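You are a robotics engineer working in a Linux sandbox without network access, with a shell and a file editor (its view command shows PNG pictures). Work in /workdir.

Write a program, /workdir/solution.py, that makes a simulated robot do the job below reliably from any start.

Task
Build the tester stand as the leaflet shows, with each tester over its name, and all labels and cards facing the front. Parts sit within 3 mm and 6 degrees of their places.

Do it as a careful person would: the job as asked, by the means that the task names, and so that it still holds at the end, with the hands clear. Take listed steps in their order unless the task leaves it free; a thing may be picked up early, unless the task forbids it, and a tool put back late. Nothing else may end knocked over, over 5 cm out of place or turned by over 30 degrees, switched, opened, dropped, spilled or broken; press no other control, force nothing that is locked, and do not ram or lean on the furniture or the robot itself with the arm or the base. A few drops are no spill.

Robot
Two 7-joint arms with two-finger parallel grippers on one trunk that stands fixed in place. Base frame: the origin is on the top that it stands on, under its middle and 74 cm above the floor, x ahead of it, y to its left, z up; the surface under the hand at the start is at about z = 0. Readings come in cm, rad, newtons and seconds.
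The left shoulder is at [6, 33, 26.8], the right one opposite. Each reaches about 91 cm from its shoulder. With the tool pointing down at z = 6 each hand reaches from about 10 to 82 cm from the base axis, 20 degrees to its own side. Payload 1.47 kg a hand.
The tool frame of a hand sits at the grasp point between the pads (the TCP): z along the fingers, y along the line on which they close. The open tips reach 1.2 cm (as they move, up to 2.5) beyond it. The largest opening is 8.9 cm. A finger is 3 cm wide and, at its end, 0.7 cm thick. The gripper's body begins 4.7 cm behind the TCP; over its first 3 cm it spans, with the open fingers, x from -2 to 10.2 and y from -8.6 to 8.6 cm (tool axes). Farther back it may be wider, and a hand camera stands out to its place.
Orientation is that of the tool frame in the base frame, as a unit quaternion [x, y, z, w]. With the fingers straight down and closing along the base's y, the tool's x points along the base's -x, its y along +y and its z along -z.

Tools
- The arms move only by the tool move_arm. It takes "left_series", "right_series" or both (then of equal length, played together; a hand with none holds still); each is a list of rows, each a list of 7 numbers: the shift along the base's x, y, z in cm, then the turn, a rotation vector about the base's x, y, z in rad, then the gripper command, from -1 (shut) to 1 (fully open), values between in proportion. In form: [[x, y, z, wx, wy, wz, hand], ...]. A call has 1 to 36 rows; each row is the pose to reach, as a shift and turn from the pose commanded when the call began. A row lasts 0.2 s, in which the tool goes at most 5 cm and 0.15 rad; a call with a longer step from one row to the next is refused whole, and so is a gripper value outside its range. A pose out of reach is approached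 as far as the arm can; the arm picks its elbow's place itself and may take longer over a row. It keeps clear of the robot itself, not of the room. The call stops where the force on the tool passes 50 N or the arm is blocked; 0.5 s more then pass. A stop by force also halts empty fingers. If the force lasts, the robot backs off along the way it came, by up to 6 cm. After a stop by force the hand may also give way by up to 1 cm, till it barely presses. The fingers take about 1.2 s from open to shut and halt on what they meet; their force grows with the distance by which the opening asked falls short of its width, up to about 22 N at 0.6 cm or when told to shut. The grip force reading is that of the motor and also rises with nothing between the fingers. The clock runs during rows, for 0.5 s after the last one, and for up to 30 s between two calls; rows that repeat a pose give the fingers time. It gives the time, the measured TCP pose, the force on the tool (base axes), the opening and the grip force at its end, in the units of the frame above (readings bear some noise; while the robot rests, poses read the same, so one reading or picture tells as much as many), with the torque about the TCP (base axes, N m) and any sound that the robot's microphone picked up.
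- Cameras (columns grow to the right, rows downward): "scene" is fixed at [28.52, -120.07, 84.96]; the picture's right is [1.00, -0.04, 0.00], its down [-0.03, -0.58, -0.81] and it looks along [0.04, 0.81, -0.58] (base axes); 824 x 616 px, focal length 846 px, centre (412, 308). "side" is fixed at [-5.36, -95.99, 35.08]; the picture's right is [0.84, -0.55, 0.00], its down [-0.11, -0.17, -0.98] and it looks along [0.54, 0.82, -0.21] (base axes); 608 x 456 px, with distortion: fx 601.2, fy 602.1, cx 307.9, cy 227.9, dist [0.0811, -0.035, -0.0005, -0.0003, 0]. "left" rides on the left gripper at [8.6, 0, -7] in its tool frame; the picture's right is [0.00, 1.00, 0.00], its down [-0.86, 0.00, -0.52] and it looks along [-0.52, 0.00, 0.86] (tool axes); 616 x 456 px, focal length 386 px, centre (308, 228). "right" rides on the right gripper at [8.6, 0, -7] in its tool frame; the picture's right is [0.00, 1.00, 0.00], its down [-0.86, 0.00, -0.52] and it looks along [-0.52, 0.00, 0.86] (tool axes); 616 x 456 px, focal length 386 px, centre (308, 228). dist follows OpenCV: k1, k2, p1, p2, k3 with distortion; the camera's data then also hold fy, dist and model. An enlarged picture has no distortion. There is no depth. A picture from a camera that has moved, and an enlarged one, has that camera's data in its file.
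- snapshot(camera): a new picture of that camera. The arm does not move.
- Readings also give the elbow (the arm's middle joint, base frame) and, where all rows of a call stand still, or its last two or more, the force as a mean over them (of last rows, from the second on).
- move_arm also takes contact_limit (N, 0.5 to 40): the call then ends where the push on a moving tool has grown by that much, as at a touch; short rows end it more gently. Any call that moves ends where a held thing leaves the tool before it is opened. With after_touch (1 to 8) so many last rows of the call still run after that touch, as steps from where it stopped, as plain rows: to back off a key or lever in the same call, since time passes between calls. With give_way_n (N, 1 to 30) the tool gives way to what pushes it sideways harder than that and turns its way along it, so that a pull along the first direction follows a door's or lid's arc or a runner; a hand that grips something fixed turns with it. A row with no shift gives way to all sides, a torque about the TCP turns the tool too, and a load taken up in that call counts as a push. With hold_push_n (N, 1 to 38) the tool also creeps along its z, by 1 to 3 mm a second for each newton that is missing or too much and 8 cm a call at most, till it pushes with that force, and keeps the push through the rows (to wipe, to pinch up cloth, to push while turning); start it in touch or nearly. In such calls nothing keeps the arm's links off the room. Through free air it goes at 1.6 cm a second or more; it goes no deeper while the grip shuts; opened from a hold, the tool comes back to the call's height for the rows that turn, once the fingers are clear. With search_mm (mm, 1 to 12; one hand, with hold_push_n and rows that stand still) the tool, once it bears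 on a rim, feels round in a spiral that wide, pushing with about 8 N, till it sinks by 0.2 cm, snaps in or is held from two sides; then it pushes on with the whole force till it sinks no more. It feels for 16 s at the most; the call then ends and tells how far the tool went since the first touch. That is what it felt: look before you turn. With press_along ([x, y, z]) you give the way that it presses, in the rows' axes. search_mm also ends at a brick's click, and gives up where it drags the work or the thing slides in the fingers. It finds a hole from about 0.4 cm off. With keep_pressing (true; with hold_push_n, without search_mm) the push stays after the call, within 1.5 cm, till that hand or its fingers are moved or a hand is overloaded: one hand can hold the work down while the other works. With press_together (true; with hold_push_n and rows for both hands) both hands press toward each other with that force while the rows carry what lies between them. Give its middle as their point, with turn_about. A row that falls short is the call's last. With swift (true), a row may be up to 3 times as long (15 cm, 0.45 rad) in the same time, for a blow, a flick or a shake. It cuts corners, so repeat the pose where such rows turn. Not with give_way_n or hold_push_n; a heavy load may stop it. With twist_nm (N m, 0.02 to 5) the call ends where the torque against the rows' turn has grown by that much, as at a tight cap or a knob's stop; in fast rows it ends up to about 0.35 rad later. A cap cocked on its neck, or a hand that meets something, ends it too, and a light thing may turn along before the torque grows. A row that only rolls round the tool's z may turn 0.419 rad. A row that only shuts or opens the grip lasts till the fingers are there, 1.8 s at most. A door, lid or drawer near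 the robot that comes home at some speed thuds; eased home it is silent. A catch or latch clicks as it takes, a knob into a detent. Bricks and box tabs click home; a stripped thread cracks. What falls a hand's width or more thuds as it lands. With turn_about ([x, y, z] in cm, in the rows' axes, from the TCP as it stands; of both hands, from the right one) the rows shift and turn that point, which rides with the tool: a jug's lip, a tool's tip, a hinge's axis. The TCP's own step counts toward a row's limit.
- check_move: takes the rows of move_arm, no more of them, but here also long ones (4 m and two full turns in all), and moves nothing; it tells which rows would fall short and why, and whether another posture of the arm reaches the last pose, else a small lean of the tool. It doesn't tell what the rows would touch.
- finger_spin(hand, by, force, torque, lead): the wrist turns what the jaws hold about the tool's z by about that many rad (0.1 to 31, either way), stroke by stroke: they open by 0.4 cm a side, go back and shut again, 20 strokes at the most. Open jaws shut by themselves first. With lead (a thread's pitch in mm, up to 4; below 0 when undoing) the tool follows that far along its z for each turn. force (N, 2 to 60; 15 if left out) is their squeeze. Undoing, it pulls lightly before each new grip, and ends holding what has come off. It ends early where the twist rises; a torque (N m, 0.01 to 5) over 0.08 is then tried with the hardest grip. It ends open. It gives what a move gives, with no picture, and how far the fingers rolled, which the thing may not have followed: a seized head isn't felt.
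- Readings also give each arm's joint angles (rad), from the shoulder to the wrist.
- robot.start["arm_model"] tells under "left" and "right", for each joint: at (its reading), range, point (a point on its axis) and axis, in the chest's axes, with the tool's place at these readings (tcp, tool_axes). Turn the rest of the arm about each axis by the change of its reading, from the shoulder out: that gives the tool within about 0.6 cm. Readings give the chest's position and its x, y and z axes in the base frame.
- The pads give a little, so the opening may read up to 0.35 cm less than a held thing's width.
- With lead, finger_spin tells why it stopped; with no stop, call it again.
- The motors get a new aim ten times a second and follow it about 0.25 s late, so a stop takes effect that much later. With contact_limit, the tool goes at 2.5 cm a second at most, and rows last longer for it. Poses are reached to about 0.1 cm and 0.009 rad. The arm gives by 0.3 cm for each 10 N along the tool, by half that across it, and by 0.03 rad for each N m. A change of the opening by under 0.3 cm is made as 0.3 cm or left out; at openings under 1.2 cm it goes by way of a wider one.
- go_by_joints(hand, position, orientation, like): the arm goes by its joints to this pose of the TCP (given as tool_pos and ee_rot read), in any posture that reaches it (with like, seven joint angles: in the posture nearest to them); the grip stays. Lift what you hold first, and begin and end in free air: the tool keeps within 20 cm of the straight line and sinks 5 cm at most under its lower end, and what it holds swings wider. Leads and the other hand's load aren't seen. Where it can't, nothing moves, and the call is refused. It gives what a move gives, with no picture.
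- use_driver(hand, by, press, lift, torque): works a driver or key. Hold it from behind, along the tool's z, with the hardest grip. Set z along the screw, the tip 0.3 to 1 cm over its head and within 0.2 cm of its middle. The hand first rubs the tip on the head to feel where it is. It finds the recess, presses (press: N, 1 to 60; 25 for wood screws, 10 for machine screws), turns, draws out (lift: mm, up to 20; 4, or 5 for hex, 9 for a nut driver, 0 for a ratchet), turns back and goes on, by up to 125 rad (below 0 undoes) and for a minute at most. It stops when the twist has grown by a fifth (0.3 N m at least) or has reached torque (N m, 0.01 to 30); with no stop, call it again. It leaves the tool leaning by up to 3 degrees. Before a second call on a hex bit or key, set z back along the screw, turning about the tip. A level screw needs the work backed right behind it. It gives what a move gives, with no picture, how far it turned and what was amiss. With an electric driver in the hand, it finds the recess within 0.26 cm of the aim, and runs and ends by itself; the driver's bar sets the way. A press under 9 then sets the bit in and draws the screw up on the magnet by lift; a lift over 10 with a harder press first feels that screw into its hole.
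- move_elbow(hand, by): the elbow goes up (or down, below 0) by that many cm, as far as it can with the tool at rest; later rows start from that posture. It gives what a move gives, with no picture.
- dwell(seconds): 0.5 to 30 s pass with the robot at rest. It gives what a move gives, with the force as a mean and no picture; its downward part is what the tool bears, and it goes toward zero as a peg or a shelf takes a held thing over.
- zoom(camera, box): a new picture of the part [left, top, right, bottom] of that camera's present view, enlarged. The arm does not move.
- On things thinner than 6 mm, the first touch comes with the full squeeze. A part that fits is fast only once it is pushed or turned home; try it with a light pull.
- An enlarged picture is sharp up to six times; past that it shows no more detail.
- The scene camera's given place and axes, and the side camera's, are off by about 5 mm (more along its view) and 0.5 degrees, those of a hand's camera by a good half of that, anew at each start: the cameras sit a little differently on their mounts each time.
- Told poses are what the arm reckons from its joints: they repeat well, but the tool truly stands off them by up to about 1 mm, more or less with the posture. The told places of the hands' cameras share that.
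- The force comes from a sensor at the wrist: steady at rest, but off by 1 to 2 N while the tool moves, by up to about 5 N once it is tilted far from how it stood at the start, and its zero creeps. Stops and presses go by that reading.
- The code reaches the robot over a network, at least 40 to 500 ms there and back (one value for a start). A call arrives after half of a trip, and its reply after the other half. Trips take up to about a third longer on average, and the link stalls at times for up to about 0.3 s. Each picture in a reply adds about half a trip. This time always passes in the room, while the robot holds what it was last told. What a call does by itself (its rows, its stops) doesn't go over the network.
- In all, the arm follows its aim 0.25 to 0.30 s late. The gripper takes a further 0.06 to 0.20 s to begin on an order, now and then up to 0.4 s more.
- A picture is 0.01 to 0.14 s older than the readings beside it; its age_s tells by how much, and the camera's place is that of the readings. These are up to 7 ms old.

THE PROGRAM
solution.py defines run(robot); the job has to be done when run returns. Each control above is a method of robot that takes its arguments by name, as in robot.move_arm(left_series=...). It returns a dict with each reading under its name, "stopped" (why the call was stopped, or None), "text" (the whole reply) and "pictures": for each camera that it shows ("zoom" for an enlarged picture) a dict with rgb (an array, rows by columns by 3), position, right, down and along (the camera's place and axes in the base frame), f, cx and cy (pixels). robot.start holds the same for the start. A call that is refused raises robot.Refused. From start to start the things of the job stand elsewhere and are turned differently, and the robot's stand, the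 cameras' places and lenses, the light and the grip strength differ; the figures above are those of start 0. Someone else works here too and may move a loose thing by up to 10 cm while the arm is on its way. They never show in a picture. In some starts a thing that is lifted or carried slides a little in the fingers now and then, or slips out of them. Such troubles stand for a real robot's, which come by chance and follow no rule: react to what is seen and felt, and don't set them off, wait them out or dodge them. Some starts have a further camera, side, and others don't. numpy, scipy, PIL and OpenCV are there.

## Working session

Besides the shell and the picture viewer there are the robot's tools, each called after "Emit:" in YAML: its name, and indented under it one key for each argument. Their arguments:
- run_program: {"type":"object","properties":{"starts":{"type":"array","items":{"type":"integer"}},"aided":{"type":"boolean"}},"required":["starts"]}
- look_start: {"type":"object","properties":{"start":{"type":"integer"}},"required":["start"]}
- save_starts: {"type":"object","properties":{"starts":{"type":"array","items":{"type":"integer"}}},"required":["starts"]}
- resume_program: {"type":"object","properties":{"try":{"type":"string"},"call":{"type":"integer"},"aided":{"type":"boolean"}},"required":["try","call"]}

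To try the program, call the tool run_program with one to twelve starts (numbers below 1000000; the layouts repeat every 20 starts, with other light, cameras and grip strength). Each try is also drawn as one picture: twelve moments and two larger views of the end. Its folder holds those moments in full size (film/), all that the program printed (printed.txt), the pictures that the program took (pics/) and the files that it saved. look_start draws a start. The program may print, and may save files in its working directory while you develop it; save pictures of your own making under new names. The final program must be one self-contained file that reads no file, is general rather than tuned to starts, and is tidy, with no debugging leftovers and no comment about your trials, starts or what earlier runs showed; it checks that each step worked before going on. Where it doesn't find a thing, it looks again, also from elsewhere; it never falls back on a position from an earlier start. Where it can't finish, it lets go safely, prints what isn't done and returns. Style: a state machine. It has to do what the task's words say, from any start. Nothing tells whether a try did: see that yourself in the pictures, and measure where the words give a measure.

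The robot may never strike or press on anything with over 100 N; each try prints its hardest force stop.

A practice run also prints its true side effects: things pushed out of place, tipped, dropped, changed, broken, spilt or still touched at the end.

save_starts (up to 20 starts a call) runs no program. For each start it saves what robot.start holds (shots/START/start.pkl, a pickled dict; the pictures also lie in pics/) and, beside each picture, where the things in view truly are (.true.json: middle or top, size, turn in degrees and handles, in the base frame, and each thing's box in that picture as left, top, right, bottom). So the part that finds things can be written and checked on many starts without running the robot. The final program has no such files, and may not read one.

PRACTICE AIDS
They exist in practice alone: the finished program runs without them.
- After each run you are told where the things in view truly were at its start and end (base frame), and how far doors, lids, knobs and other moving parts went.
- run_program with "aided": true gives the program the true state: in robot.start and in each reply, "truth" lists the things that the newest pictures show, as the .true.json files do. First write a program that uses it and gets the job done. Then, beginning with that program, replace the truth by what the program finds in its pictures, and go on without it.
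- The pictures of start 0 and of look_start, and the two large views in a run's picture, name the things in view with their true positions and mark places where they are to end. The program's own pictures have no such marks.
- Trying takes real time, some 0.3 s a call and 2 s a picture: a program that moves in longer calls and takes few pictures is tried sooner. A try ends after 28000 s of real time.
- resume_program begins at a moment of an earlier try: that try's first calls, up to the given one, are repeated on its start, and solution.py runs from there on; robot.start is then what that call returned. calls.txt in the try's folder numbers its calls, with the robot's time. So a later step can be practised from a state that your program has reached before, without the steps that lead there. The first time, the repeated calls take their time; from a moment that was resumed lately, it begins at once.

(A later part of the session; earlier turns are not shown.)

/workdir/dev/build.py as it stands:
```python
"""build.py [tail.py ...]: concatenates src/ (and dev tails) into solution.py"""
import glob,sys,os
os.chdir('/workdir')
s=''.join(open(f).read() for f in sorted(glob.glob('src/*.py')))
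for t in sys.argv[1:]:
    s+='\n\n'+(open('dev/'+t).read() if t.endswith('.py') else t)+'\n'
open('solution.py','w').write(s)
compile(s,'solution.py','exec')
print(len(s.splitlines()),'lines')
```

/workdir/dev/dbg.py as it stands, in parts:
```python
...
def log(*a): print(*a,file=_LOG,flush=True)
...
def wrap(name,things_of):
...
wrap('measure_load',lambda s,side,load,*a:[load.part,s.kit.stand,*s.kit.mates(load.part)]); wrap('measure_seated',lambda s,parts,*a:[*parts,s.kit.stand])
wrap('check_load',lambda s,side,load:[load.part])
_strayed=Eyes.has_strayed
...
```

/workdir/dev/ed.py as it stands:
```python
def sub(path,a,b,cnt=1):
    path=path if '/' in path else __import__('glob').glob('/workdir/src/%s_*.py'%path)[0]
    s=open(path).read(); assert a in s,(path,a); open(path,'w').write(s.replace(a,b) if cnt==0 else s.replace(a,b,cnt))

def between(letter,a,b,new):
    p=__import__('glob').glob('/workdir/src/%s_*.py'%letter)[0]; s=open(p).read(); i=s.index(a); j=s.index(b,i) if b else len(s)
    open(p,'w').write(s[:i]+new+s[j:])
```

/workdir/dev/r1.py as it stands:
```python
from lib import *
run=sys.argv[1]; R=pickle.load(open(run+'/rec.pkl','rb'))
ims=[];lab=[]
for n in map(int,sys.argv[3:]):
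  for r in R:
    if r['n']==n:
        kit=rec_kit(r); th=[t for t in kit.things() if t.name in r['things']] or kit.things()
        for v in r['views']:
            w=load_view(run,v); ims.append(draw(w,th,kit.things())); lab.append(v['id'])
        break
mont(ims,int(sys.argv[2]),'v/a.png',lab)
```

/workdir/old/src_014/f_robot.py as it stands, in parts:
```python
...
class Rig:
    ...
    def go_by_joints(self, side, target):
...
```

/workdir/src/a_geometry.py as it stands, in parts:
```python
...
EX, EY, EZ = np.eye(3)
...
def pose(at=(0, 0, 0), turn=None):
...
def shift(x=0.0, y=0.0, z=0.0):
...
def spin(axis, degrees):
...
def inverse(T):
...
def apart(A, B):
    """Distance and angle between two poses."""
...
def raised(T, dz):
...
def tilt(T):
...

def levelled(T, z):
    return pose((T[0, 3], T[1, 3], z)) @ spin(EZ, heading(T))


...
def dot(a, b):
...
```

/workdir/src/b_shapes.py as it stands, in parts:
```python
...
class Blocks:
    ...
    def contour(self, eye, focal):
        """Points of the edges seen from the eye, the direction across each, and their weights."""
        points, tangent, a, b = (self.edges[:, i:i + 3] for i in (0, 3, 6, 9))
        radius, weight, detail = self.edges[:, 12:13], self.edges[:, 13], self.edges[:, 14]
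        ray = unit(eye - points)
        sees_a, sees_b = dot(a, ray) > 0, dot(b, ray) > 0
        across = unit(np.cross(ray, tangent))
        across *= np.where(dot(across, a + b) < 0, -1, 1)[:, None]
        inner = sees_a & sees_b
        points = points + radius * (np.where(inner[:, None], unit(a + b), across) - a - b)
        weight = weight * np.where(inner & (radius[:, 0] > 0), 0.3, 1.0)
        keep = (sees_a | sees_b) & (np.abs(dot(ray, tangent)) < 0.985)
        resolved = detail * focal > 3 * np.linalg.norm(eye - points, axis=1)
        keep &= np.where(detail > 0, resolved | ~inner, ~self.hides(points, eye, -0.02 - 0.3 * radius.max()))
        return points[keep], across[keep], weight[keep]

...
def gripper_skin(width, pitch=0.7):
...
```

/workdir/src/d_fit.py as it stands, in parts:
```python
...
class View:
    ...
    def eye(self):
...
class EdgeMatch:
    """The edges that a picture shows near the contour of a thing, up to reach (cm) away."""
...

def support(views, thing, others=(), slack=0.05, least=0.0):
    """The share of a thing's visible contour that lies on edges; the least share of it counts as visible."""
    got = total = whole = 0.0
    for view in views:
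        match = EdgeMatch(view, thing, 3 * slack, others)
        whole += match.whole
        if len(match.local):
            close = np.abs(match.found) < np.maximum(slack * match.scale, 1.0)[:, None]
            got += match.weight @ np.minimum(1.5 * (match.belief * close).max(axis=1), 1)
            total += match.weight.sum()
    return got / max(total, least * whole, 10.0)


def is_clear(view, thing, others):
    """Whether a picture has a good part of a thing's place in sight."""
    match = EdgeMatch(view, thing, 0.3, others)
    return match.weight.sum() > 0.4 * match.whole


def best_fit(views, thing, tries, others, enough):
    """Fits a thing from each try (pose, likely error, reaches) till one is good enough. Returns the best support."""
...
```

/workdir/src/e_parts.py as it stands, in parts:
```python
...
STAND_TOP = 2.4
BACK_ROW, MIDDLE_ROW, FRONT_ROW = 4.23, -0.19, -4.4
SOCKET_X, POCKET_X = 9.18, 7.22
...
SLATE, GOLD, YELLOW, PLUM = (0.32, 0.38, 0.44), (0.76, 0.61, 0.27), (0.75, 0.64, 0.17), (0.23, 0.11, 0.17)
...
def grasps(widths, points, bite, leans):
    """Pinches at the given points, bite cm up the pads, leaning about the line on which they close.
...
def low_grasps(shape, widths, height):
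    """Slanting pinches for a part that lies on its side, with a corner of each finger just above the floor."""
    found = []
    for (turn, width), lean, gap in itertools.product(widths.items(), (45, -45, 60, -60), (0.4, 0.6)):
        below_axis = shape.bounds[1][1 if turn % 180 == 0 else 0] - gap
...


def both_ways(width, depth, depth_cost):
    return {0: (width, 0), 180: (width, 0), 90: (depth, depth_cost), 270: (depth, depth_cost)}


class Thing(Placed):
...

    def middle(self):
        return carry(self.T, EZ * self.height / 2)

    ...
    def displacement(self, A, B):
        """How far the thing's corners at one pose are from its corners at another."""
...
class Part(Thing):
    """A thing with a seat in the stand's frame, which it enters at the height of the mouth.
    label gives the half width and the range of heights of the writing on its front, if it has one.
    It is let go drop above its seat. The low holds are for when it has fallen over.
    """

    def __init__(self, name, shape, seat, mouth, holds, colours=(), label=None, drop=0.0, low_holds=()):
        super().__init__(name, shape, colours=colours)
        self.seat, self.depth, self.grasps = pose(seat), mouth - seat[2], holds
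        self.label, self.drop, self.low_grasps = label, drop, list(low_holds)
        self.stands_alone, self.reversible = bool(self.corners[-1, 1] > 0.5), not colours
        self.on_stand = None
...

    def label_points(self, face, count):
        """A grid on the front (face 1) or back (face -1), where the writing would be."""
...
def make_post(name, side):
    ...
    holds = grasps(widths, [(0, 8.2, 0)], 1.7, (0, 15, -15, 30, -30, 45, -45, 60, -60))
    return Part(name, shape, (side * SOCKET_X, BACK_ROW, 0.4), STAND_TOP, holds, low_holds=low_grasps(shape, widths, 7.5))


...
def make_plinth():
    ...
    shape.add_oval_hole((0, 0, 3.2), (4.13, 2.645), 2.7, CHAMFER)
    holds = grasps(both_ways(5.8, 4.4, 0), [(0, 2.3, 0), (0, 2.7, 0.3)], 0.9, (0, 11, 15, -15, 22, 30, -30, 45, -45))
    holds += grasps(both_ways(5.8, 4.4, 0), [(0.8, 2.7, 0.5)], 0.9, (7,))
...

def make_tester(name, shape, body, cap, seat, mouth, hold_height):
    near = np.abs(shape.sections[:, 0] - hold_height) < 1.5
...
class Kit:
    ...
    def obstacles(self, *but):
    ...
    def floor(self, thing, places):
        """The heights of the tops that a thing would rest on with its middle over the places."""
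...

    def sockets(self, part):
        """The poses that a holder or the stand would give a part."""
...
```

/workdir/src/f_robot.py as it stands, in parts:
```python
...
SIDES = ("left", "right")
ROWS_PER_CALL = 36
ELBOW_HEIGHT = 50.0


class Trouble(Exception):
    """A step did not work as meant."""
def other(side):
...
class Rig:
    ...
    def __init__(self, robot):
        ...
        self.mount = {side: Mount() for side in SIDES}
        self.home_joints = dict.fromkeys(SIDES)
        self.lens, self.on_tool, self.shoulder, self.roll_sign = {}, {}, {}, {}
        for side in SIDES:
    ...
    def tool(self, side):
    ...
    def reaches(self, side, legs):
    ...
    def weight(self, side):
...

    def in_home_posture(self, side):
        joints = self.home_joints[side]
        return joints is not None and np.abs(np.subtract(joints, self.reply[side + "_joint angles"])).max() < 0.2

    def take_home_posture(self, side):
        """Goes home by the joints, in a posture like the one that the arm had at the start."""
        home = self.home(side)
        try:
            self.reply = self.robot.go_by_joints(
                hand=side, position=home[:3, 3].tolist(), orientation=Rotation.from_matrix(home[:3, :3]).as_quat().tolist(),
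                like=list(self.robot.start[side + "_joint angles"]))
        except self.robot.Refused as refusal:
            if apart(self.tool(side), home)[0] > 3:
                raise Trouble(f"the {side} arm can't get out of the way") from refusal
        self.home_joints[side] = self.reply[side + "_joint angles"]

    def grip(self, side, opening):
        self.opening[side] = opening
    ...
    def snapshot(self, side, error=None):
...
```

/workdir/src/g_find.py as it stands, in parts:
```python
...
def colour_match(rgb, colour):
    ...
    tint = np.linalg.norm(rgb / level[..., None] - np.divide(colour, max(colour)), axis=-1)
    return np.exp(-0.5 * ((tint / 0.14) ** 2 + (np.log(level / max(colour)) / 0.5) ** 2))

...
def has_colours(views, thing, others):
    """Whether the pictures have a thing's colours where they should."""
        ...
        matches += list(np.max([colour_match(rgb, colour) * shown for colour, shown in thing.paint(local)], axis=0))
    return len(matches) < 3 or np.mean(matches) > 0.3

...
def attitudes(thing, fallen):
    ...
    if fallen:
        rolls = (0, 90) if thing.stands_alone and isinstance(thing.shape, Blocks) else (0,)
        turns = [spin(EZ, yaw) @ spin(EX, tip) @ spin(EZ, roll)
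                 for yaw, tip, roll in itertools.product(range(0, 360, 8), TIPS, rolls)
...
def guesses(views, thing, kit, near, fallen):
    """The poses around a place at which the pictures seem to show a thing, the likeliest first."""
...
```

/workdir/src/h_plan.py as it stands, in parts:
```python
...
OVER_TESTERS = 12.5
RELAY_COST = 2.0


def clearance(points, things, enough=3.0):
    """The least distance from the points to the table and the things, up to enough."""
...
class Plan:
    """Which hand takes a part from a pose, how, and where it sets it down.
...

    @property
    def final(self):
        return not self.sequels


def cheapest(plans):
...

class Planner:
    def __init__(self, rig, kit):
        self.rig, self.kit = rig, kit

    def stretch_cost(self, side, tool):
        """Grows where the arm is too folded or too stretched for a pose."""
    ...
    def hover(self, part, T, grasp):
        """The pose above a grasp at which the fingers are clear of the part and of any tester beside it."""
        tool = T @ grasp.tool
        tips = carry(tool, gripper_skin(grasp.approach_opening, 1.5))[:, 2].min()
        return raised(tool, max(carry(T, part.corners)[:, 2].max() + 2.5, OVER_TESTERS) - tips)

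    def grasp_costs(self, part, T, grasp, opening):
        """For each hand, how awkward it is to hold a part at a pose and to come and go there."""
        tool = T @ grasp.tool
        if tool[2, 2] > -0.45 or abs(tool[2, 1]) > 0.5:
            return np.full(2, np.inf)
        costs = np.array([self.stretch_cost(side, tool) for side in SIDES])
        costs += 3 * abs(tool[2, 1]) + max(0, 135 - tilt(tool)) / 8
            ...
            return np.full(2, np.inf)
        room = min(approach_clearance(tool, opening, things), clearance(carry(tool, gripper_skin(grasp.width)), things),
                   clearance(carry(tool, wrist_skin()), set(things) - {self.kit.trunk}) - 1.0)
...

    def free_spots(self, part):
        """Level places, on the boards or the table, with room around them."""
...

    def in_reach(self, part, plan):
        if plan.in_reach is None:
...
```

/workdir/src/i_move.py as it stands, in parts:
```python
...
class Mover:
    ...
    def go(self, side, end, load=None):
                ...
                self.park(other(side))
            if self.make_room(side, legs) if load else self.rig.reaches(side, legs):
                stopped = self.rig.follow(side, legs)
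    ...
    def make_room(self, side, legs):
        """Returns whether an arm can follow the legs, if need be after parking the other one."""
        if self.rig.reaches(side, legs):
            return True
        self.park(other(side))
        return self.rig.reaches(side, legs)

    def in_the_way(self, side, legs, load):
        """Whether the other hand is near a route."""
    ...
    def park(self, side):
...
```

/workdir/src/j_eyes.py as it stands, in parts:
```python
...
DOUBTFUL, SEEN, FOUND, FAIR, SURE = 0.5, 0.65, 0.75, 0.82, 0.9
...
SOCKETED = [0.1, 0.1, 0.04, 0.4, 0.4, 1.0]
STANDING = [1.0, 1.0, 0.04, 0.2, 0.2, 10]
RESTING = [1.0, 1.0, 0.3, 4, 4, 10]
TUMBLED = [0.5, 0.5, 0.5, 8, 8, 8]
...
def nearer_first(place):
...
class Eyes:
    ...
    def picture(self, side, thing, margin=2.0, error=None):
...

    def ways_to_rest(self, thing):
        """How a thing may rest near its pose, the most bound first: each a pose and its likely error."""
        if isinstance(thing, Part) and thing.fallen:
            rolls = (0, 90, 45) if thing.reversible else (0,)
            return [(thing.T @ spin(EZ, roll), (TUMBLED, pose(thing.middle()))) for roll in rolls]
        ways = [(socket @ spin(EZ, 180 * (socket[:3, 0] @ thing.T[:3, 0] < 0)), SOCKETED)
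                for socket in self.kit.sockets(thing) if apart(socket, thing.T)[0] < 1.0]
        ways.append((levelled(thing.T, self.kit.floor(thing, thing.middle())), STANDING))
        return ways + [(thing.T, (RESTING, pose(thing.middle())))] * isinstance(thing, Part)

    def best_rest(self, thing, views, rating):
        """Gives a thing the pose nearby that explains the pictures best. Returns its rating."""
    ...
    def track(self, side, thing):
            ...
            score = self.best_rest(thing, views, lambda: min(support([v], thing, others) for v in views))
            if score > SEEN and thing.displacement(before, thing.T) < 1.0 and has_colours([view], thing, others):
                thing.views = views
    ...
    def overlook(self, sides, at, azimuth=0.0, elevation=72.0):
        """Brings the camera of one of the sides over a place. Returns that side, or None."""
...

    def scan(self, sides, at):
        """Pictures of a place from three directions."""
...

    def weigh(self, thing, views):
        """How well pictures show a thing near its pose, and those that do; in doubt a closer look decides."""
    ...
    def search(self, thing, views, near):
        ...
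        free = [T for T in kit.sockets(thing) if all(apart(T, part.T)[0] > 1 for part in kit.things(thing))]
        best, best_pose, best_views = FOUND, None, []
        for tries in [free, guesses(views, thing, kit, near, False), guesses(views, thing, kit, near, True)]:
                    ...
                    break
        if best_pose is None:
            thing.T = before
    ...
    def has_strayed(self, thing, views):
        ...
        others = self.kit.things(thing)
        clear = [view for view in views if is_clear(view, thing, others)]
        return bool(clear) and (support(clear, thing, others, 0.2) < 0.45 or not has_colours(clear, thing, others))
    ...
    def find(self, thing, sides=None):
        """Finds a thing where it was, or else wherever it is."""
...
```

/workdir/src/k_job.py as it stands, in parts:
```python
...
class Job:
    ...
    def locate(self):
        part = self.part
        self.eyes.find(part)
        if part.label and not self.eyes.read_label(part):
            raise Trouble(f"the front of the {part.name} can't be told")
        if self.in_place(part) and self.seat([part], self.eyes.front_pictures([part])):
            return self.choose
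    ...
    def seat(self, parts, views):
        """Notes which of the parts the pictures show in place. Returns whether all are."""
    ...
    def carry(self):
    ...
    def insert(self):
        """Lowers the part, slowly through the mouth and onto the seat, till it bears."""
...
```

```bash
cd /workdir; python3 - <<'E'
import sys; sys.path.insert(0,'dev')
from ed import *
# ---- shapes: foreshortened edges count less
sub('b','''        weight = weight * np.where(inner & (radius[:, 0] > 0), 0.3, 1.0)''','''        weight = weight * np.where(inner & (radius[:, 0] > 0), 0.3, 1.0) * np.sqrt(1 - dot(ray, tangent) ** 2)''')
sub('a','''def levelled(T, z):''','''def turn_onto(a, b):
    """The least turn that takes one direction to another."""
    return pose(turn=Rotation.align_vectors([b], [a])[0].as_matrix())


def levelled(T, z):''')
# ---- fit
between('d','def support(','def is_clear(','''def tally(views, thing, others, slack=0.05):
    """How much of a thing's contour lies on edges, how much of it is visible and how much there is."""
    got = visible = whole = 0.0
    for view in views:
        match = EdgeMatch(view, thing, 3 * slack, others)
        whole += match.whole
        if len(match.local):
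            close = np.abs(match.found) < np.maximum(slack * match.scale, 1.0)[:, None]
            got += match.weight @ np.minimum(1.5 * (match.belief * close).max(axis=1), 1)
            visible += match.weight.sum()
    return got, visible, whole


def support(views, thing, others=(), slack=0.05, least=0.0):
    """The share of a thing's visible contour that lies on edges; the least share of it counts as visible."""
    got, visible, whole = tally(views, thing, others, slack)
    return got / max(visible, least * whole, 10.0)


def evidence(views, thing, others):
    """How much more of a thing's visible contour lies on edges than off them."""
    got, visible, _ = tally(views, thing, others)
    return 2 * got - visible


''')
between('d','def is_clear(','def best_fit(','''def is_clear(view, thing, others):
    """Whether a picture has a good part of a thing's place in sight."""
    _, visible, whole = tally([view], thing, others)
    return visible > 0.4 * whole


''')
# ---- parts
sub('e','''    """Slanting pinches for a part that lies on its side, with a corner of each finger just above the floor."""
    found = []
    for (turn, width), lean, gap in itertools.product(widths.items(), (45, -45, 60, -60), (0.4, 0.6)):''','''    """Pinches for a part that lies on its side, with the fingers' ends just above the floor."""
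    found = []
    for (turn, width), lean, gap in itertools.product(widths.items(), (45, -45, 60, -60, 90, -90), (0.4, 0.6)):''')
sub('e','''def both_ways(''','''def upended(height):
    """The turn that swaps a part's foot and top."""
    return shift(z=height) @ spin(EX, 180)


def both_ways(''')
sub('e','''    It is let go drop above its seat. The low holds are for when it has fallen over.
    """

    def __init__(self, name, shape, seat, mouth, holds, colours=(), label=None, drop=0.0, low_holds=()):
        super().__init__(name, shape, colours=colours)
        self.seat, self.depth, self.grasps = pose(seat), mouth - seat[2], holds
        self.label, self.drop, self.low_grasps = label, drop, list(low_holds)
''','''    It is let go drop above its seat. The low holds are for when it has fallen over;
    then it is easily taken for being turned by one of the lookalikes.
    """

    def __init__(self, name, shape, seat, mouth, holds, colours=(), label=None, drop=0.0, low_holds=(), lookalikes=()):
        super().__init__(name, shape, colours=colours)
        self.seat, self.depth, self.grasps = pose(seat), mouth - seat[2], holds
        self.label, self.drop, self.low_grasps, self.lookalikes = label, drop, list(low_holds), lookalikes
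''')
sub('e','''    def label_points(self''','''    def flanks(self):
        """The directions, in its frame, that can point up when it lies on its side."""
        return [EY, -EY] + [EX, -EX] * (self.stands_alone and isinstance(self.shape, Blocks))

    def label_points(self''')
sub('e','''    return Part(name, shape, (side * SOCKET_X, BACK_ROW, 0.4), STAND_TOP, holds, low_holds=low_grasps(shape, widths, 7.5))''','''    return Part(name, shape, (side * SOCKET_X, BACK_ROW, 0.4), STAND_TOP, holds,
                low_holds=low_grasps(shape, widths, 7.5), lookalikes=[spin(EZ, 90)])''')
between('e','    holds = grasps(both_ways(5.8','def make_tester(name','''    widths = both_ways(5.8, 4.4, 0)
    holds = grasps(widths, [(0, 2.3, 0), (0, 2.7, 0.3)], 0.9, (0, 11, 15, -15, 22, 30, -30, 45, -45))
    holds += grasps(widths, [(0.8, 2.7, 0.5)], 0.9, (7,))
    low_holds = grasps(widths, [(0, 1.6, 0)], 0.9, (90, -90)) + grasps(widths, [(0, 0.7, 0)], 0.9, (135, -135, 180))
    return Part("plinth", shape, (0, MIDDLE_ROW, 1.6), STAND_TOP, holds, [GOLD],
                low_holds=low_holds, lookalikes=[upended(3.2)])


''')
sub('e','''    def sockets(self, part):''','''    def set_on_floor(self, thing, T):
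        """A pose moved up or down till the thing rests on the top below its middle."""
        return raised(T, self.floor(thing, carry(T, EZ * thing.height / 2)) - carry(T, thing.skin)[:, 2].min())

    def laid_flat(self, thing):
        """The pose nearest to a thing's own at which it rests on a face."""
        up = max([EZ, -EZ, EX, -EX, EY, -EY], key=lambda axis: axis @ thing.T[2, :3])
        about = pose(thing.middle())
        return self.set_on_floor(thing, about @ turn_onto(thing.T[:3, :3] @ up, EZ) @ inverse(about) @ thing.T)

    def sockets(self, part):''')
# ---- robot
sub('f','ELBOW_HEIGHT = 50.0\n','ELBOW_HEIGHT = 50.0\nHOME_POSTURE = np.radians([30, -40, -35, 114, -22, 100, -121])\n')
between('f','    def in_home_posture(','    def grip(','''    def in_home_posture(self, side):
        return np.abs(HOME_POSTURE - self.reply[side + "_joint angles"]).max() < 0.3

    def take_home_posture(self, side):
        """Goes home by the joints, which unwinds the wrist and lifts the elbow."""
        home = self.home(side)
        turn = Rotation.from_matrix(home[:3, :3]).as_quat()
        try:
            self.reply = self.robot.go_by_joints(
                hand=side, position=home[:3, 3].tolist(), orientation=turn.tolist(), like=HOME_POSTURE.tolist())
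        except self.robot.Refused as refusal:
            if apart(self.tool(side), home)[0] > 3:
                raise Trouble(f"the {side} arm can't get out of the way") from refusal

''')
sub('f','        self.home_joints = dict.fromkeys(SIDES)\n','')
# ---- find
sub('g','(np.log(level / max(colour)) / 0.5) ** 2))','(np.log(level / max(colour)) / 0.6) ** 2))')
sub('g','return len(matches) < 3 or np.mean(matches) > 0.3','return len(matches) < 3 or np.mean(matches) > 0.25')
sub('g','''        rolls = (0, 90) if thing.stands_alone and isinstance(thing.shape, Blocks) else (0,)
''','''        rolls = (0, 90)[:len(thing.flanks()) // 2]
''')
# ---- plan
sub('h','''        self.rig, self.kit = rig, kit

    def stretch''','''        self.rig, self.kit, self.costs = rig, kit, {}

    def stretch''')
sub('h','''        tool = T @ grasp.tool
        if tool[2, 2] > -0.45 or abs(tool[2, 1]) > 0.5:
            return np.full(2, np.inf)
''','''        tool = T @ grasp.tool
        if tool[2, 2] > -0.45 or abs(tool[2, 1]) > 0.5:
            return np.full(2, np.inf)
        key = tool.tobytes(), opening
        if key not in self.costs:
            self.costs[key] = self.tool_costs(part, tool, grasp.width, opening)
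        return self.costs[key]

    def tool_costs(self, part, tool, width, opening):
''')
sub('h','clearance(carry(tool, gripper_skin(grasp.width)), things),','clearance(carry(tool, gripper_skin(width)), things),')
between('h','    def free_spots(','    def in_reach(','''    def free_poses(self, part, attitudes):
        """Poses, within the span of the boards, at which a part rests on one level top with room around it."""
        kit, things = self.kit, self.kit.obstacles(part)
        span = np.vstack([carry(base.T, base.corners) for base in kit.things(*kit.parts)])
        rows = np.arange(span[:, 1].min() + 3, span[:, 1].max() - 2, SPOT_PITCH)
        for x, y, attitude in itertools.product(np.arange(span[:, 0].max() - 3, 12, -SPOT_PITCH), rows, attitudes):
            T = kit.set_on_floor(part, shift(x, y) @ attitude @ shift(z=-part.height / 2))
            corners = carry(T, part.corners)
            floors = kit.floor(part, 0.8 * corners + 0.2 * corners.mean(axis=0))
            footprint = carry(T, part.skin) * (1, 1, 0) + EZ * (floors[0] + 1)
            if np.ptp(floors) == 0 and floors[0] < STAND_TOP and clearance(footprint, things) > 0.8:
                yield T

    def standing_poses(self, part):
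        return self.free_poses(part, [spin(EZ, turn) for turn in (-90, -135, -45, -180, 0)])

    def lying_poses(self, part):
        """Free poses on a flank that a fallen part is near to having up, with its top not pointing away."""
        nearness = [flank @ part.T[2, :3] for flank in part.flanks()]
        ups = [flank for flank, near in zip(part.flanks(), nearness) if near > max(nearness) - 0.3]
        tipped = [pose(turn=[-EZ, np.cross(up, -EZ), up]) for up in ups]
        return self.free_poses(part, [spin(EZ, turn) @ T for T in tipped for turn in (0, -45, 45, -90, 90)])

    def direct_plans(self, part, start, endings):
        return cheapest(Plan(side, grasp, start, seat, cost) for grasp, seat, put in endings
                        for side, cost in zip(SIDES, put + self.grasp_costs(part, start, grasp, grasp.approach_opening)))

    def relay_plans(self, part, starts, holds, stops, fee):
        """Plans that take a part to one of the stops, each of which is given as the plans that lead on from it."""
        takes = [(start, grasp, grasp.cost + self.grasp_costs(part, start, grasp, grasp.approach_opening))
                 for start, grasp in itertools.product(starts, holds)]
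        takes = sorted((take for take in takes if take[2].min() < np.inf), key=lambda take: take[2].min())
        return cheapest(Plan(side, grasp, start, sequels[0].start, fee + sequels[0].cost + cost / 2, sequels)
                        for sequels, (start, grasp, take) in itertools.product(stops, takes[:12])
                        for side, cost in zip(SIDES, take + self.grasp_costs(part, sequels[0].start, grasp,
                                                                             grasp.release_opening)))

    def plans(self, part, relays):
        """All ways to get a part to its seat or nearer to it, the best first, given the relays that it has had."""
        self.costs.clear()
        holds = part.grasps + part.low_grasps * part.fallen
        starts = [part.T] + [part.T @ upended(part.height)] * (part.reversible and part.fallen)
        endings, fee = self.endings(part, holds), RELAY_COST * (1 + 2 * relays)
        direct = cheapest(plan for start in starts for plan in self.direct_plans(part, start, endings))
        limit = fee + 1 + min((put.min() for _, _, put in endings), default=0)
        good = [plan for plan in direct if plan.cost < limit][:8]
        yield from good
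        standing = best_stops(self.direct_plans(part, T, endings[:5]) for T in self.standing_poses(part) if part.stands_alone)
        yield from cheapest(direct[len(good):] + self.relay_plans(part, starts, holds, standing, fee))[:60]
        if part.stands_alone and part.fallen:
            lying = best_stops(self.direct_plans(part, T, endings) + self.relay_plans(part, [T], holds, standing[:6], fee)
                               for T in self.lying_poses(part))
            yield from self.relay_plans(part, starts, holds, lying, fee)[:30]

    def workable(self, part, plan):
        """Whether the arms, from where they are, can go through a plan and on from there to the seat."""
        return self.in_reach(part, plan) and (plan.final or any(self.workable(part, sequel) for sequel in plan.sequels))

''')
sub('h','''class Planner:''','''def best_stops(choices):
    """Of the lists of plans that lead on from different poses, the best, cut down to their best plans."""
    return sorted((cheapest(plans)[:3] for plans in choices if plans), key=lambda plans: plans[0].cost)[:30]


class Planner:''')
sub('h','RELAY_COST = 2.0\n','RELAY_COST = 2.0\nSPOT_PITCH = 4.5\n')
# ---- move
sub('i','''            if self.make_room(side, legs) if load else self.rig.reaches(side, legs):''','''            if self.make_room(side, legs):''')
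sub('i','''        if self.rig.reaches(side, legs):
            return True
        self.park(other(side))
''','''        if self.rig.reaches(side, legs):
            return True
        if self.working == other(side) or self.rig.in_home_posture(other(side)):
            return False
        self.park(other(side))
''')
# ---- eyes
between('j','    def ways_to_rest(','    def best_rest(','''    def ways_to_rest(self, thing):
        """How a thing may rest near its pose, the most bound first: each a pose and its likely error."""
        ways = [(socket @ spin(EZ, 180 * (socket[:3, 0] @ thing.T[:3, 0] < 0)), SOCKETED)
                for socket in self.kit.sockets(thing) if apart(socket, thing.T)[0] < 1.0 and not thing.fallen]
        about = pose(thing.middle())
        ways.append((self.kit.laid_flat(thing), (LYING, about) if thing.fallen else STANDING))
        return ways + [(thing.T, (TUMBLED if thing.fallen else RESTING, about))] * isinstance(thing, Part)

''')
sub('j','RESTING = [','LYING = [1.0, 1.0, 0.06, 1.0, 1.0, 10]\nRESTING = [')
sub('e','''    @property
    def fallen(self):
        return bool(tilt(self.T) > 20)

''','')
sub('e','''    def middle(self):''','''    @property
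    def fallen(self):
        return bool(tilt(self.T) > 20)

    def middle(self):''')
sub('j','''            if score > SEEN and thing.displacement(before, thing.T) < 1.0 and has_colours([view], thing, others):''','''            enough = SEEN if has_colours([view], thing, others) else SURE
            if score > enough and thing.displacement(before, thing.T) < 1.0:''')
between('j','    def scan(','    def weigh(','''    def scan(self, sides, at, thing=None):
        """Pictures of a place from three directions, enlarged if they are to show one thing."""
        posted = (self.overlook(sides, at, *bearing) for bearing in ((-55, 58), (55, 58), (0, 72)))
        return [self.picture(side, thing) if thing else self.rig.snapshot(side) for side in posted if side]

    def inspect(self, part):
        """Measures a fallen part closely and tells its pose from those that look like it."""
        views, others, seen = self.scan(nearer_first(part.middle()), part.middle(), part), self.kit.things(part), []
        for part.T in [part.T @ turn for turn in (np.eye(4), *part.lookalikes)]:
            self.best_rest(part, views, lambda: support(views, part, others))
            seen.append((evidence(views, part, others), part.T))
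        part.T = max(seen, key=lambda entry: entry[0])[1]
        part.views = [view for view in views if support([view], part, others) > FOUND]

''')
between('j','        best, best_pose, best_views = FOUND, None, []','        if best_pose is None:','''        best, best_pose, best_views = 0.0, None, []
        for tries, least, enough in ((free, SEEN, SEEN), (guesses(views, thing, kit, near, False), FOUND, SURE),
                                     (guesses(views, thing, kit, near, True), FOUND, SURE)):
            for thing.T in itertools.islice(tries, 8):
                score, showing = self.weigh(thing, views)
                if score > max(best, least):
                    best, best_pose, best_views = score, thing.T, showing
                if best > enough:
                    break
            if best > min(enough, FAIR):
                break
''')
sub('j','''        clear = [view for view in views if is_clear(view, thing, others)]''','''        clear = [view for view in views if view.mount.white is not None and is_clear(view, thing, others)]''')
sub('k','''        self.eyes.find(part)
        if part.label''','''        self.eyes.find(part)
        if part.fallen:
            self.eyes.inspect(part)
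        if part.label''')
sub('dev/dbg.py',"wrap('check_load',","wrap('inspect',lambda s,p:[p]); wrap('check_load',")
E
cd dev; python3 t1.py 5 6 | sed 's/right p /rp /;s/left po /lp /;s/header  /H /g;s/plinth /P /g;s/night l /N /g;s/foot ta /F /g;s/hand lo /L /g;s/price t /T /g;s/-0 /0 /g'
```

```text
5 29s rp R0.9 0>1/0 | lp L1.7 0>1/0 | H L0.2 -90>-89/0 | P R1.3 -58>1/7 | N R2.4 -93>-0/0 relay(28,-15) | N R0.4 -90>1/15 | F L1.3 5>1/45 | L L3.1 5>0/0 relay(32,-6) | L R1.1 0>1/35 | T R3.1 -90>-89/-18
6 20s rp R0.0 0>-7/0 | lp L3.2 -90>83/45 | H L0.4 90>83/0 | P L3.8 148>45/-15 relay(18,-20) | P L1.6 -45>-7/7 | N L0.9 0>-7/15 | F L1.7 0>-7/30 | L L4.0 -180>-135/25 relay(22,29) | L R1.1 45>-7/35 | T R2.9 90>83/12
```

```bash
cd /workdir; python3 dev/build.py dbg.py
```

```text
2285 lines
```

Emit:
run_program:
  starts: [5,6,9]
  aided: true

```text
start 5: the program ran to its end; ended at 1747 s after 968 calls; force stops 0; side effects: none; picture: runs/018_start5/film.png
truly, at the start (base frame, cm): tester stand middle [23.4, 13.5, 1.2], turned -89.0 degrees; plinth middle [22.1, -5.2, 2.2], turned -148.0 degrees; night lotion tester middle [31.6, -15.1, 5.9], turned 87.0 degrees; hand lotion tester middle [21.7, -17.5, 5.4], turned -85.0 degrees; foot talc tester middle [30.5, -7.4, 4.8], turned -85.0 degrees; grooved post middle [26.0, 43.0, 5.8], turned -90.0 degrees; grooved post middle [26.0, 30.0, 5.8], turned -90.0 degrees; header card middle [32.7, 36.5, 9.3], turned -90.0 degrees; price ticket middle [20.7, 36.5, 2.7], turned -90.0 degrees; baby t-shirt middle [49.1, 12.9, 3.8], its own corners (two of the hem, then the upper outer ends) [[44.3, 9.4, 0.6], [47.6, 10.8, 0.6], [57.3, 7.9, 1.1], [45.5, 22.2, 0.5]], the middle of its top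 edge [57.2, 17.4, 1.1], 24% lying open; linen basket middle [48.5, 14.0, 3.5], turned -90.0 degrees; card board middle [26.5, 36.5, 1.9], turned -90.0 degrees; tester stand leaflet middle [54.7, -24.9, 13.3], turned -95.0 degrees; tester board middle [26.1, -12.3, 0.3], turned -85.0 degrees
truly, at the end (base frame, cm): tester stand middle [23.4, 13.5, 1.2], turned -89.0 degrees; plinth middle [23.2, 13.6, 3.2], turned -89.0 degrees; night lotion tester middle [23.3, 13.6, 8.6], turned -89.0 degrees; hand lotion tester middle [23.1, 20.8, 5.7], turned -89.0 degrees; foot talc tester middle [23.3, 6.3, 5.1], turned -91.0 degrees; grooved post middle [27.5, 22.8, 5.4], turned -90.0 degrees; grooved post middle [27.7, 4.5, 5.4], turned -89.0 degrees; header card middle [27.5, 13.6, 10.9], turned -89.0 degrees; price ticket middle [20.7, 36.5, 2.7], turned -90.0 degrees; pump head middle [26.0, -62.0, 18.9], turned -90.0 degrees; screw collar middle [26.0, -60.0, 13.5], turned -90.0 degrees; lotion pump middle [26.0, -60.0, 12.0], turned -90.0 degrees; bulk lotion bottle middle [26.0, -60.0, 6.9], turned -90.0 degrees; card board middle [26.5, 36.5, 1.9], turned -90.0 degrees; tester stand leaflet middle [54.7, -24.9, 13.3], turned -95.0 degrees
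Trouble: the right hand can't rise.
Trouble: no hand can take the price ticket.
Trouble: no hand can take the price ticket.
Trouble: no hand can take the price ticket.
Trouble: no hand can take the price ticket.
Trouble: no hand can take the price ticket.
Trouble: no hand can take the price ticket.
Trouble: no hand can take the price ticket.
Trouble: no hand can take the price ticket.
Trouble: no hand can take the price ticket.
Not done: price ticket.

start 6: the program ran to its end; ended at 1552 s after 928 calls; force stops 0; side effects: none; picture: runs/018_start6/film.png
truly, at the start (base frame, cm): tester stand middle [18.9, 0.8, 1.2], turned -97.0 degrees; plinth middle [19.9, -19.4, 2.2], turned -32.0 degrees; night lotion tester middle [26.3, -28.3, 5.9], turned -90.0 degrees; hand lotion tester middle [16.7, -28.3, 5.4], turned -90.0 degrees; foot talc tester middle [26.3, -19.0, 4.8], turned -90.0 degrees; grooved post middle [21.0, 33.0, 5.8], turned -90.0 degrees; grooved post middle [21.0, 20.0, 5.8], turned -90.0 degrees; header card middle [27.7, 26.5, 9.3], turned -90.0 degrees; price ticket middle [15.7, 26.5, 2.7], turned -90.0 degrees; baby t-shirt middle [44.1, 3.0, 3.8], its own corners (two of the hem, then the upper outer ends) [[39.3, -0.6, 0.6], [42.6, 0.8, 0.6], [52.3, -2.1, 1.1], [40.5, 12.2, 0.5]], the middle of its top edge [52.2, 7.5, 1.1], 24% lying open; linen basket middle [43.5, 4.0, 3.5], turned -90.0 degrees; card board middle [21.5, 26.5, 1.9], turned -90.0 degrees; tester stand leaflet middle [48.5, -38.2, 13.3], turned -83.0 degrees; tester board middle [21.5, -23.5, 0.3], turned -90.0 degrees
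truly, at the end (base frame, cm): tester stand middle [18.9, 0.8, 1.2], turned -97.0 degrees; plinth middle [18.8, 0.9, 3.2], turned 83.0 degrees; night lotion tester middle [18.8, 1.0, 8.6], turned -99.0 degrees; hand lotion tester middle [19.6, 8.0, 5.7], turned -96.0 degrees; foot talc tester middle [17.9, -6.3, 5.1], turned -99.0 degrees; grooved post middle [24.2, 9.4, 5.4], turned 83.0 degrees; grooved post middle [22.1, -8.7, 5.4], turned -97.0 degrees; header card middle [23.1, 0.3, 10.9], turned -97.0 degrees; price ticket middle [14.6, 1.3, 3.1], turned -97.0 degrees; pump head middle [21.0, -72.0, 18.9], turned -90.0 degrees; tester stand leaflet middle [48.5, -38.2, 13.3], turned -83.0 degrees; screw collar middle [21.0, -70.0, 13.5], turned -90.0 degrees; lotion pump middle [21.0, -70.0, 12.0], turned -90.0 degrees; bulk lotion bottle middle [21.0, -70.0, 6.9], turned -90.0 degrees
Trouble: the right hand was stopped on its way: stopped in row 6 (right hand): the held thing left the tool; the commanded pose is now the measured one.
The right post is not where it was.
Trouble: the right hand can't rise.
The tester stand is built.

start 9: the program ran to its end; ended at 1124 s after 689 calls; force stops 0; side effects: none; picture: runs/018_start9/film.png
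truly, at the start (base frame, cm): tester stand middle [25.0, 0.3, 1.2], turned -97.0 degrees; plinth middle [22.7, -17.6, 2.2], turned -49.0 degrees; night lotion tester middle [28.6, -28.8, 5.9], turned -91.0 degrees; hand lotion tester middle [19.0, -28.6, 5.4], turned -91.0 degrees; foot talc tester middle [28.8, -19.5, 4.8], turned -91.0 degrees; grooved post middle [26.2, 31.7, 5.8], turned -92.0 degrees; grooved post middle [25.7, 18.7, 5.8], turned -92.0 degrees; header card middle [32.6, 24.9, 9.3], turned -92.0 degrees; price ticket middle [20.7, 25.4, 2.7], turned -92.0 degrees; baby t-shirt middle [49.1, 3.0, 3.8], its own corners (two of the hem, then the upper outer ends) [[44.3, -0.6, 0.6], [47.6, 0.8, 0.6], [57.3, -2.1, 1.1], [45.5, 12.2, 0.5]], the middle of its top edge [57.2, 7.5, 1.1], 24% lying open; linen basket middle [48.5, 4.0, 3.5], turned -90.0 degrees; tester stand leaflet middle [52.3, -37.2, 13.3], turned -77.0 degrees; card board middle [26.5, 25.1, 1.9], turned -92.0 degrees; tester board middle [23.9, -23.9, 0.3], turned -91.0 degrees
truly, at the end (base frame, cm): tester stand middle [25.0, 0.3, 1.2], turned -97.0 degrees; plinth middle [24.8, 0.3, 3.2], turned -97.0 degrees; night lotion tester middle [24.7, 0.3, 8.6], turned -97.0 degrees; hand lotion tester middle [25.6, 7.4, 5.7], turned -96.0 degrees; foot talc tester middle [24.0, -6.9, 5.1], turned -95.0 degrees; grooved post middle [30.3, 8.9, 5.4], turned -97.0 degrees; grooved post middle [28.2, -9.3, 5.4], turned -97.0 degrees; header card middle [29.3, -0.4, 10.9], turned -96.0 degrees; price ticket middle [20.7, 0.8, 3.1], turned -97.0 degrees; pump head middle [26.0, -72.0, 18.9], turned -90.0 degrees; screw collar middle [26.0, -70.0, 13.5], turned -90.0 degrees; lotion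 pump middle [26.0, -70.0, 12.0], turned -90.0 degrees; tester stand leaflet middle [52.3, -37.2, 13.3], turned -77.0 degrees; bulk lotion bottle middle [26.0, -70.0, 6.9], turned -90.0 degrees
The tester stand is built.
```

```bash
cd /workdir; grep -n "MAKE_PLAN\|  plan\|TROUBLE\|END" runs/018_start5/log.txt | cut -c1-130 | head -36; N=$(grep -m1 -B1 "can't rise" runs/018_start5/log.txt | head -1); echo $N; echo; grep -n "  plan\|TROUBLE\|END\|search\|inspect" runs/018_start6/log.txt | cut -c1-150 | tail -n +12
```

```text
22:#122 t=256 rt=124 MAKE_PLAN right post
23:  plan right cost 0.9 w 1.6 yaw -0>1 lean -0 final
54:#188 t=369 rt=182 MAKE_PLAN left post
55:  plan left cost 1.6 w 1.6 yaw -1>1 lean -0 final
87:#249 t=488 rt=236 MAKE_PLAN header card
88:  plan left cost 0.3 w 0.3 yaw -90>-90 lean -0 final
123:#323 t=622 rt=299 MAKE_PLAN plinth
124:  plan right cost 1.5 w 5.8 yaw -58>0 lean 7 final
166:#401 t=754 rt=358 MAKE_PLAN night lotion
167:  plan right cost 2.4 w 2.5 yaw -92>-0 lean -0 relay [ 27.79 -14.56   0.6 ] y-180.0 t0.0
189:#432 t=827 rt=392 MAKE_PLAN night lotion
190:  plan right cost 0.4 w 4.0 yaw -90>1 lean 15 final
224:#489 t=929 rt=433 MAKE_PLAN foot talc
225:  plan left cost 1.4 w 4.1 yaw 4>1 lean 45 final
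257:#558 t=1066 rt=491 MAKE_PLAN hand lotion
259:  plan left cost 3.2 w 3.9 yaw -176>-180 lean -0 relay [32.29 -5.56  0.6 ] y-90.0 t0.0
281:#591 t=1143 rt=528 MAKE_PLAN hand lotion
282:  plan right cost 1.2 w 3.9 yaw 1>0 lean 35 final
320:  TROUBLE the right hand can't rise
328:#699 t=1347 rt=626 MAKE_PLAN price ticket
346:  TROUBLE no hand can take the price ticket
354:#730 t=1393 rt=664 MAKE_PLAN price ticket
372:  TROUBLE no hand can take the price ticket
380:#761 t=1440 rt=701 MAKE_PLAN price ticket
398:  TROUBLE no hand can take the price ticket
406:#792 t=1487 rt=742 MAKE_PLAN price ticket
424:  TROUBLE no hand can take the price ticket
432:#823 t=1534 rt=783 MAKE_PLAN price ticket
450:  TROUBLE no hand can take the price ticket
458:#854 t=1581 rt=823 MAKE_PLAN price ticket
476:  TROUBLE no hand can take the price ticket
484:#885 t=1627 rt=862 MAKE_PLAN price ticket
502:  TROUBLE no hand can take the price ticket
510:#916 t=1673 rt=899 MAKE_PLAN price ticket
528:  TROUBLE no hand can take the price ticket
536:#947 t=1720 rt=936 MAKE_PLAN price ticket
#687 short right hand would fall short: row 1, 2 (row 1: the arm would meet the other arm; short by 18.0 cm and 0.0 rad; another posture of the arm reaches the l

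21:  plan right cost 0.0 w 1.6 yaw -0>-7 lean -0 final
34:  TROUBLE the right hand was stopped on its way: stopped in row 6 (right hand): the held thing left the tool; the commanded pose is now the measure
37:    #117 search right post -> True [20.98 11.48  1.6 ] y176.6 t89.9 err [ 0.19 -0.27 -1.2 ] dyaw -93.4 ttilt 65 sup 0.62 cpu 22
41:    #132 inspect right post  -> None [21.14 11.47  0.77] y-28.3 t89.3 err [ 0.37 -0.28 -1.97] dyaw 61.7 ttilt 65 sup [0.61, 0.32, 0.96]
43:  plan left cost 10.0 w 1.4 yaw 82>-90 lean -90 relay [ 13.54 -25.56   1.4 ] y0.0 t90.0
46:    #162 search right post -> False [22.59 21.37  0.89] y-28.3 t90.7 err [ 0.37 -0.28 -1.97] dyaw 61.7 ttilt 65 sup 0.71 cpu 22
47:    #180 search right post -> True [21.36 12.11  0.41] y-106.5 t64.4 err [ 0.06 -0.08 -0.23] dyaw -16.5 ttilt 65 sup 0.83 cpu 21
51:    #195 inspect right post  -> None [21.3  12.17  0.52] y-91.7 t64.7 err [ 0.02 -0.01 -0.14] dyaw -1.7 ttilt 65 sup [0.8, 0.81, 0.95]
53:  plan left cost 9.7 w 1.4 yaw 87>-90 lean -90 relay [ 13.54 -25.56   1.4 ] y0.0 t90.0
73:    #236 inspect right post  -> None [ 13.51 -25.63   1.28] y-173.2 t89.9 err [-0.01 -0.03 -0.12] dyaw 7.8 ttilt 90 sup [0.98, 0.91, 0.92]
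75:  plan left cost 5.2 w 1.4 yaw 90>83 lean 45 final
106:  plan left cost 3.3 w 1.4 yaw -91>83 lean 45 final
149:  plan left cost 0.5 w 0.3 yaw 90>83 lean -0 final
185:  plan left cost 4.6 w 4.4 yaw 149>-135 lean -15 relay [ 18.04 -20.56   0.6 ] y-135.0 t0.0
206:  plan left cost 1.6 w 5.8 yaw -45>-7 lean 7 final
239:  plan left cost 1.0 w 4.0 yaw 1>-7 lean 15 final
274:  plan left cost 1.4 w 4.1 yaw 0>-7 lean 30 final
354:  plan right cost 4.7 w 3.9 yaw -179>-135 lean 20 relay [22.54 24.44  0.8 ] y-45.0 t0.0
374:  TROUBLE the right hand can't rise
382:  plan right cost 1.1 w 3.9 yaw 45>-7 lean 45 final
419:  plan right cost 3.0 w 0.2 yaw 90>83 lean 12 final
470:END cpu 217 rss 430 MB
```

```bash
cd /workdir; sed -n 312,346p runs/018_start5/log.txt | cut -c1-190; grep -A3 "^68[0-9] \|^69[0-9] " runs/018_start5/arm.txt | head -16 | cut -c1-140; echo; sed -n 366,376p runs/018_start6/log.txt | cut -c1-190;  python3 dev/r1.py runs/018_start6 4 117 132 180
```

```text
      #678 move_arm right [22.95, 20.78, 15.83] F [-0.1, 0.4, -0.3] w 4.88  
#678 t=1310 rt=610 VERIFY hand lotion
    #686 measure_seated hand lotion  -> True [23.18 20.77  0.99] y-89.8 t0.1 err [ 0.07 -0.04  0.15] dyaw -0.8 sup [1.0, 1.0, 1.0, 1.0]
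    #686 measure_seated stand  -> False [23.48 13.52  0.04] y-89.4 t0.0 err [0.08 0.02 0.04] dyaw -0.4 sup [0.99, 1.0, 0.92, 0.95]
  on stand [-0.03 -0.03  0.05  0.13  0.04 -0.47]
#686 t=1322 rt=616 CHOOSE hand lotion
#686 t=1322 rt=616 LOCATE price ticket
      #687 short right hand would fall short: row 1, 2 (row 1: the arm would meet the other arm; short by 18.0 cm and 0.0 rad; another posture of the arm reaches the l
  TROUBLE the right hand can't rise
#688 t=1328 rt=620 RECOVER price ticket
#688 t=1328 rt=620 CHOOSE price ticket
#688 t=1328 rt=620 LOCATE price ticket
    #694 track price ticket left -> True [20.68 36.52  0.73] y-90.4 t0.1 err [-0.02  0.03 -0.07] dyaw -0.4 sup [1.0]
      #695 short left hand would fall short: row 1 (row 1: the arm would meet the robot's body; short by 7.0 cm and 0.227 rad; another posture of the arm reaches the l
    #699 track price ticket left -> True [20.67 36.41  0.76] y-90.3 t0.1 err [-0.03 -0.09 -0.04] dyaw -0.3 sup [1.0]
    #699 ink price ticket 0.146
#699 t=1347 rt=626 MAKE_PLAN price ticket
      #704 short right hand would fall short: row 5, 6, 7, 8, 9 (row 5: the arm would meet the other arm; short by 8.8 cm and 0.0 rad; another posture of the arm reach
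      #705 short right hand would fall short: row 4, 5, 6, 7, 8, 9, 10, 11 (row 4: joint 7 at its end (1 is at the shoulder); short by 2.6 cm and 0.087 rad; another po
      #706 short right hand would fall short: row 4, 5, 6, 7, 8, 9, 10, 11, 12, 13, 14, 15, 16 (row 4: joint 7 at its end (1 is at the shoulder); short by 2.6 cm and 0
      #707 short right hand would fall short: row 5, 6, 7, 8, 9, 10, 11, 12 (row 5: the arm is stretched; short by 2.2 cm and 0.087 rad; another posture of the arm rea
      #708 short right hand would fall short: row 5, 6, 7, 8, 9, 10 (row 5: the arm is stretched; short by 2.2 cm and 0.087 rad; another posture of the arm reaches the
      #709 short right hand would fall short: row 4, 5, 6, 7, 8, 9 (row 4: joint 7 at its end (1 is at the shoulder); short by 2.0 cm and 0.07 rad; another posture of 
      #710 short right hand would fall short: row 4, 5, 6, 7, 8 (row 4: joint 7 at its end (1 is at the shoulder); short by 2.0 cm and 0.07 rad; another posture of the
      #711 short right hand would fall short: row 5, 6, 7, 8, 9, 10 (row 5: the arm is stretched; short by 1.7 cm and 0.07 rad; another posture of the arm reaches the 
      #712 short right hand would fall short: row 5, 6, 7, 8, 9 (row 5: the arm is stretched; short by 1.7 cm and 0.07 rad; another posture of the arm reaches the last
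      #713 short right hand would fall short: row 5, 6, 7, 8, 9 (row 5: the arm would meet the other arm; short by 8.8 cm and 0.0 rad; another posture of the arm reach
      #714 short right hand would fall short: row 5, 6, 7, 8, 9, 10, 11, 12, 13, 14, 15, 16 (row 5: the arm would meet the other arm; short by 8.8 cm and 0.0 rad; anot
      #715 short right hand would fall short: row 6, 7, 8, 9, 10 (row 6: the arm would meet the other arm; short by 8.8 cm and 0.0 rad; another posture of the arm reac
      #716 short right hand would fall short: row 6, 7, 8, 9 (row 6: the arm would meet the other arm; short by 8.8 cm and 0.0 rad; another posture of the arm reaches 
      #717 short right hand would fall short: row 5, 6, 7, 8, 9 (row 5: the arm would meet the other arm; short by 8.9 cm and 0.0 rad; another posture of the arm reach
      #718 short right hand would fall short: row 5, 6, 7, 8, 9, 10, 11, 12, 13, 14, 15, 16 (row 5: the arm would meet the other arm; short by 8.9 cm and 0.0 rad; anot
      #719 short right hand would fall short: row 6, 7, 8, 9, 10 (row 6: the arm would meet the other arm; short by 8.9 cm and 0.0 rad; another posture of the arm reac
      #720 short right hand would fall short: row 6, 7, 8, 9, 10, 14, 15, 16, 17, 18, 19 (row 6: the arm would meet the other arm; short by 8.9 cm and 0.0 rad; another
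  TROUBLE no hand can take the price ticket
680 move_arm left [22.35, 44.1, 28.29] yaw -141 q [  5 -45 -29 138 -11 102  25] elbow [-11.0, 37.18, 50.91] easy 18
681 move_arm left [17.4, 42.57, 23.39] yaw -75 q [ 11 -95 -50 154 -24 105 105] elbow [-22.21, 42.39, 27.59] easy 51
682 move_elbow left [17.41, 42.59, 23.4] yaw -75 q [  9 -92 -50 155 -23 104 102] elbow [-22.51, 41.39, 28.91] easy 51
688 move_arm right [22.89, 20.77, 22.14] yaw -5 q [ 76  18  10 100 -40  69 -72] elbow [8.49, -19.1, 52.98] easy -73
690 move_arm right [34.01, -47.88, 39.98] yaw -60 q [  48  -50  -41  113  -32  107 -111] elbow [-4.71, -50.2, 48.6] easy -133
691 go_by_joints right [34.0, -47.87, 40.01] yaw -60 q [  31  -41  -35  114  -23  100 -122] elbow [-6.0, -43.71, 51.89] easy -133
693 move_arm left [18.9, 37.79, 35.06] yaw -30 q [ -2 -56  -1 137  -9 112 145] elbow [-15.5, 32.31, 47.29] easy 160
697 move_arm left [8.41, 48.8, 24.85] yaw -45 q [  -9 -100  -43  150  -30  115  112] elbow [-23.68, 31.7, 25.6] easy 51
698 move_elbow left [8.45, 48.78, 24.89] yaw -45 q [-92 -54  -5 153   9  95  40] elbow [6.39, 12.49, 48.4] easy 51
701 move_arm left [24.31, 48.24, 34.28] yaw 157 q [-35 -44   1 134  -6  94 -58] elbow [-7.51, 23.61, 51.6] easy -42
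702 move_arm left [34.0, 47.83, 39.98] yaw 60 q [  -5  -30  -15  116   -8   94 -139] elbow [-4.61, 33.49, 54.6] easy -133
703 go_by_joints left [34.02, 47.83, 39.99] yaw 60 q [  31  -41  -36  114  -23  100 -122] elbow [-5.99, 43.8, 51.8] easy -133

#739 t=1250 rt=701 SET_DOWN hand lotion
    #740 check_load hand lotion right -> True [22.58 24.42  4.01] y-45.6 t0.3 err [0.08 0.04 0.07] dyaw 0.4 sup [1.0]
      #742 move_arm right [22.79, 24.5, 9.55] F [-0.3, -0.5, 0.0] w 3.84  
      #743 move_arm right [22.78, 24.51, 8.85] F [-0.2, -0.3, 1.3] w 3.84 stopped in row 11 (right hand): the force on the tool changed by as much as 
      #745 move_arm right [22.73, 24.54, 15.4] F [-0.1, -0.4, 0.1] w 4.93  
#745 t=1262 rt=705 CHOOSE hand lotion
#745 t=1262 rt=705 LOCATE hand lotion
      #746 short right hand would fall short: row 1, 2 (row 1: the arm is stretched; short by 13.6 cm and 0.0 rad; another posture of the arm reaches the last pose)
  TROUBLE the right hand can't rise
#747 t=1265 rt=706 RECOVER hand lotion
#747 t=1265 rt=706 CHOOSE hand lotion
```

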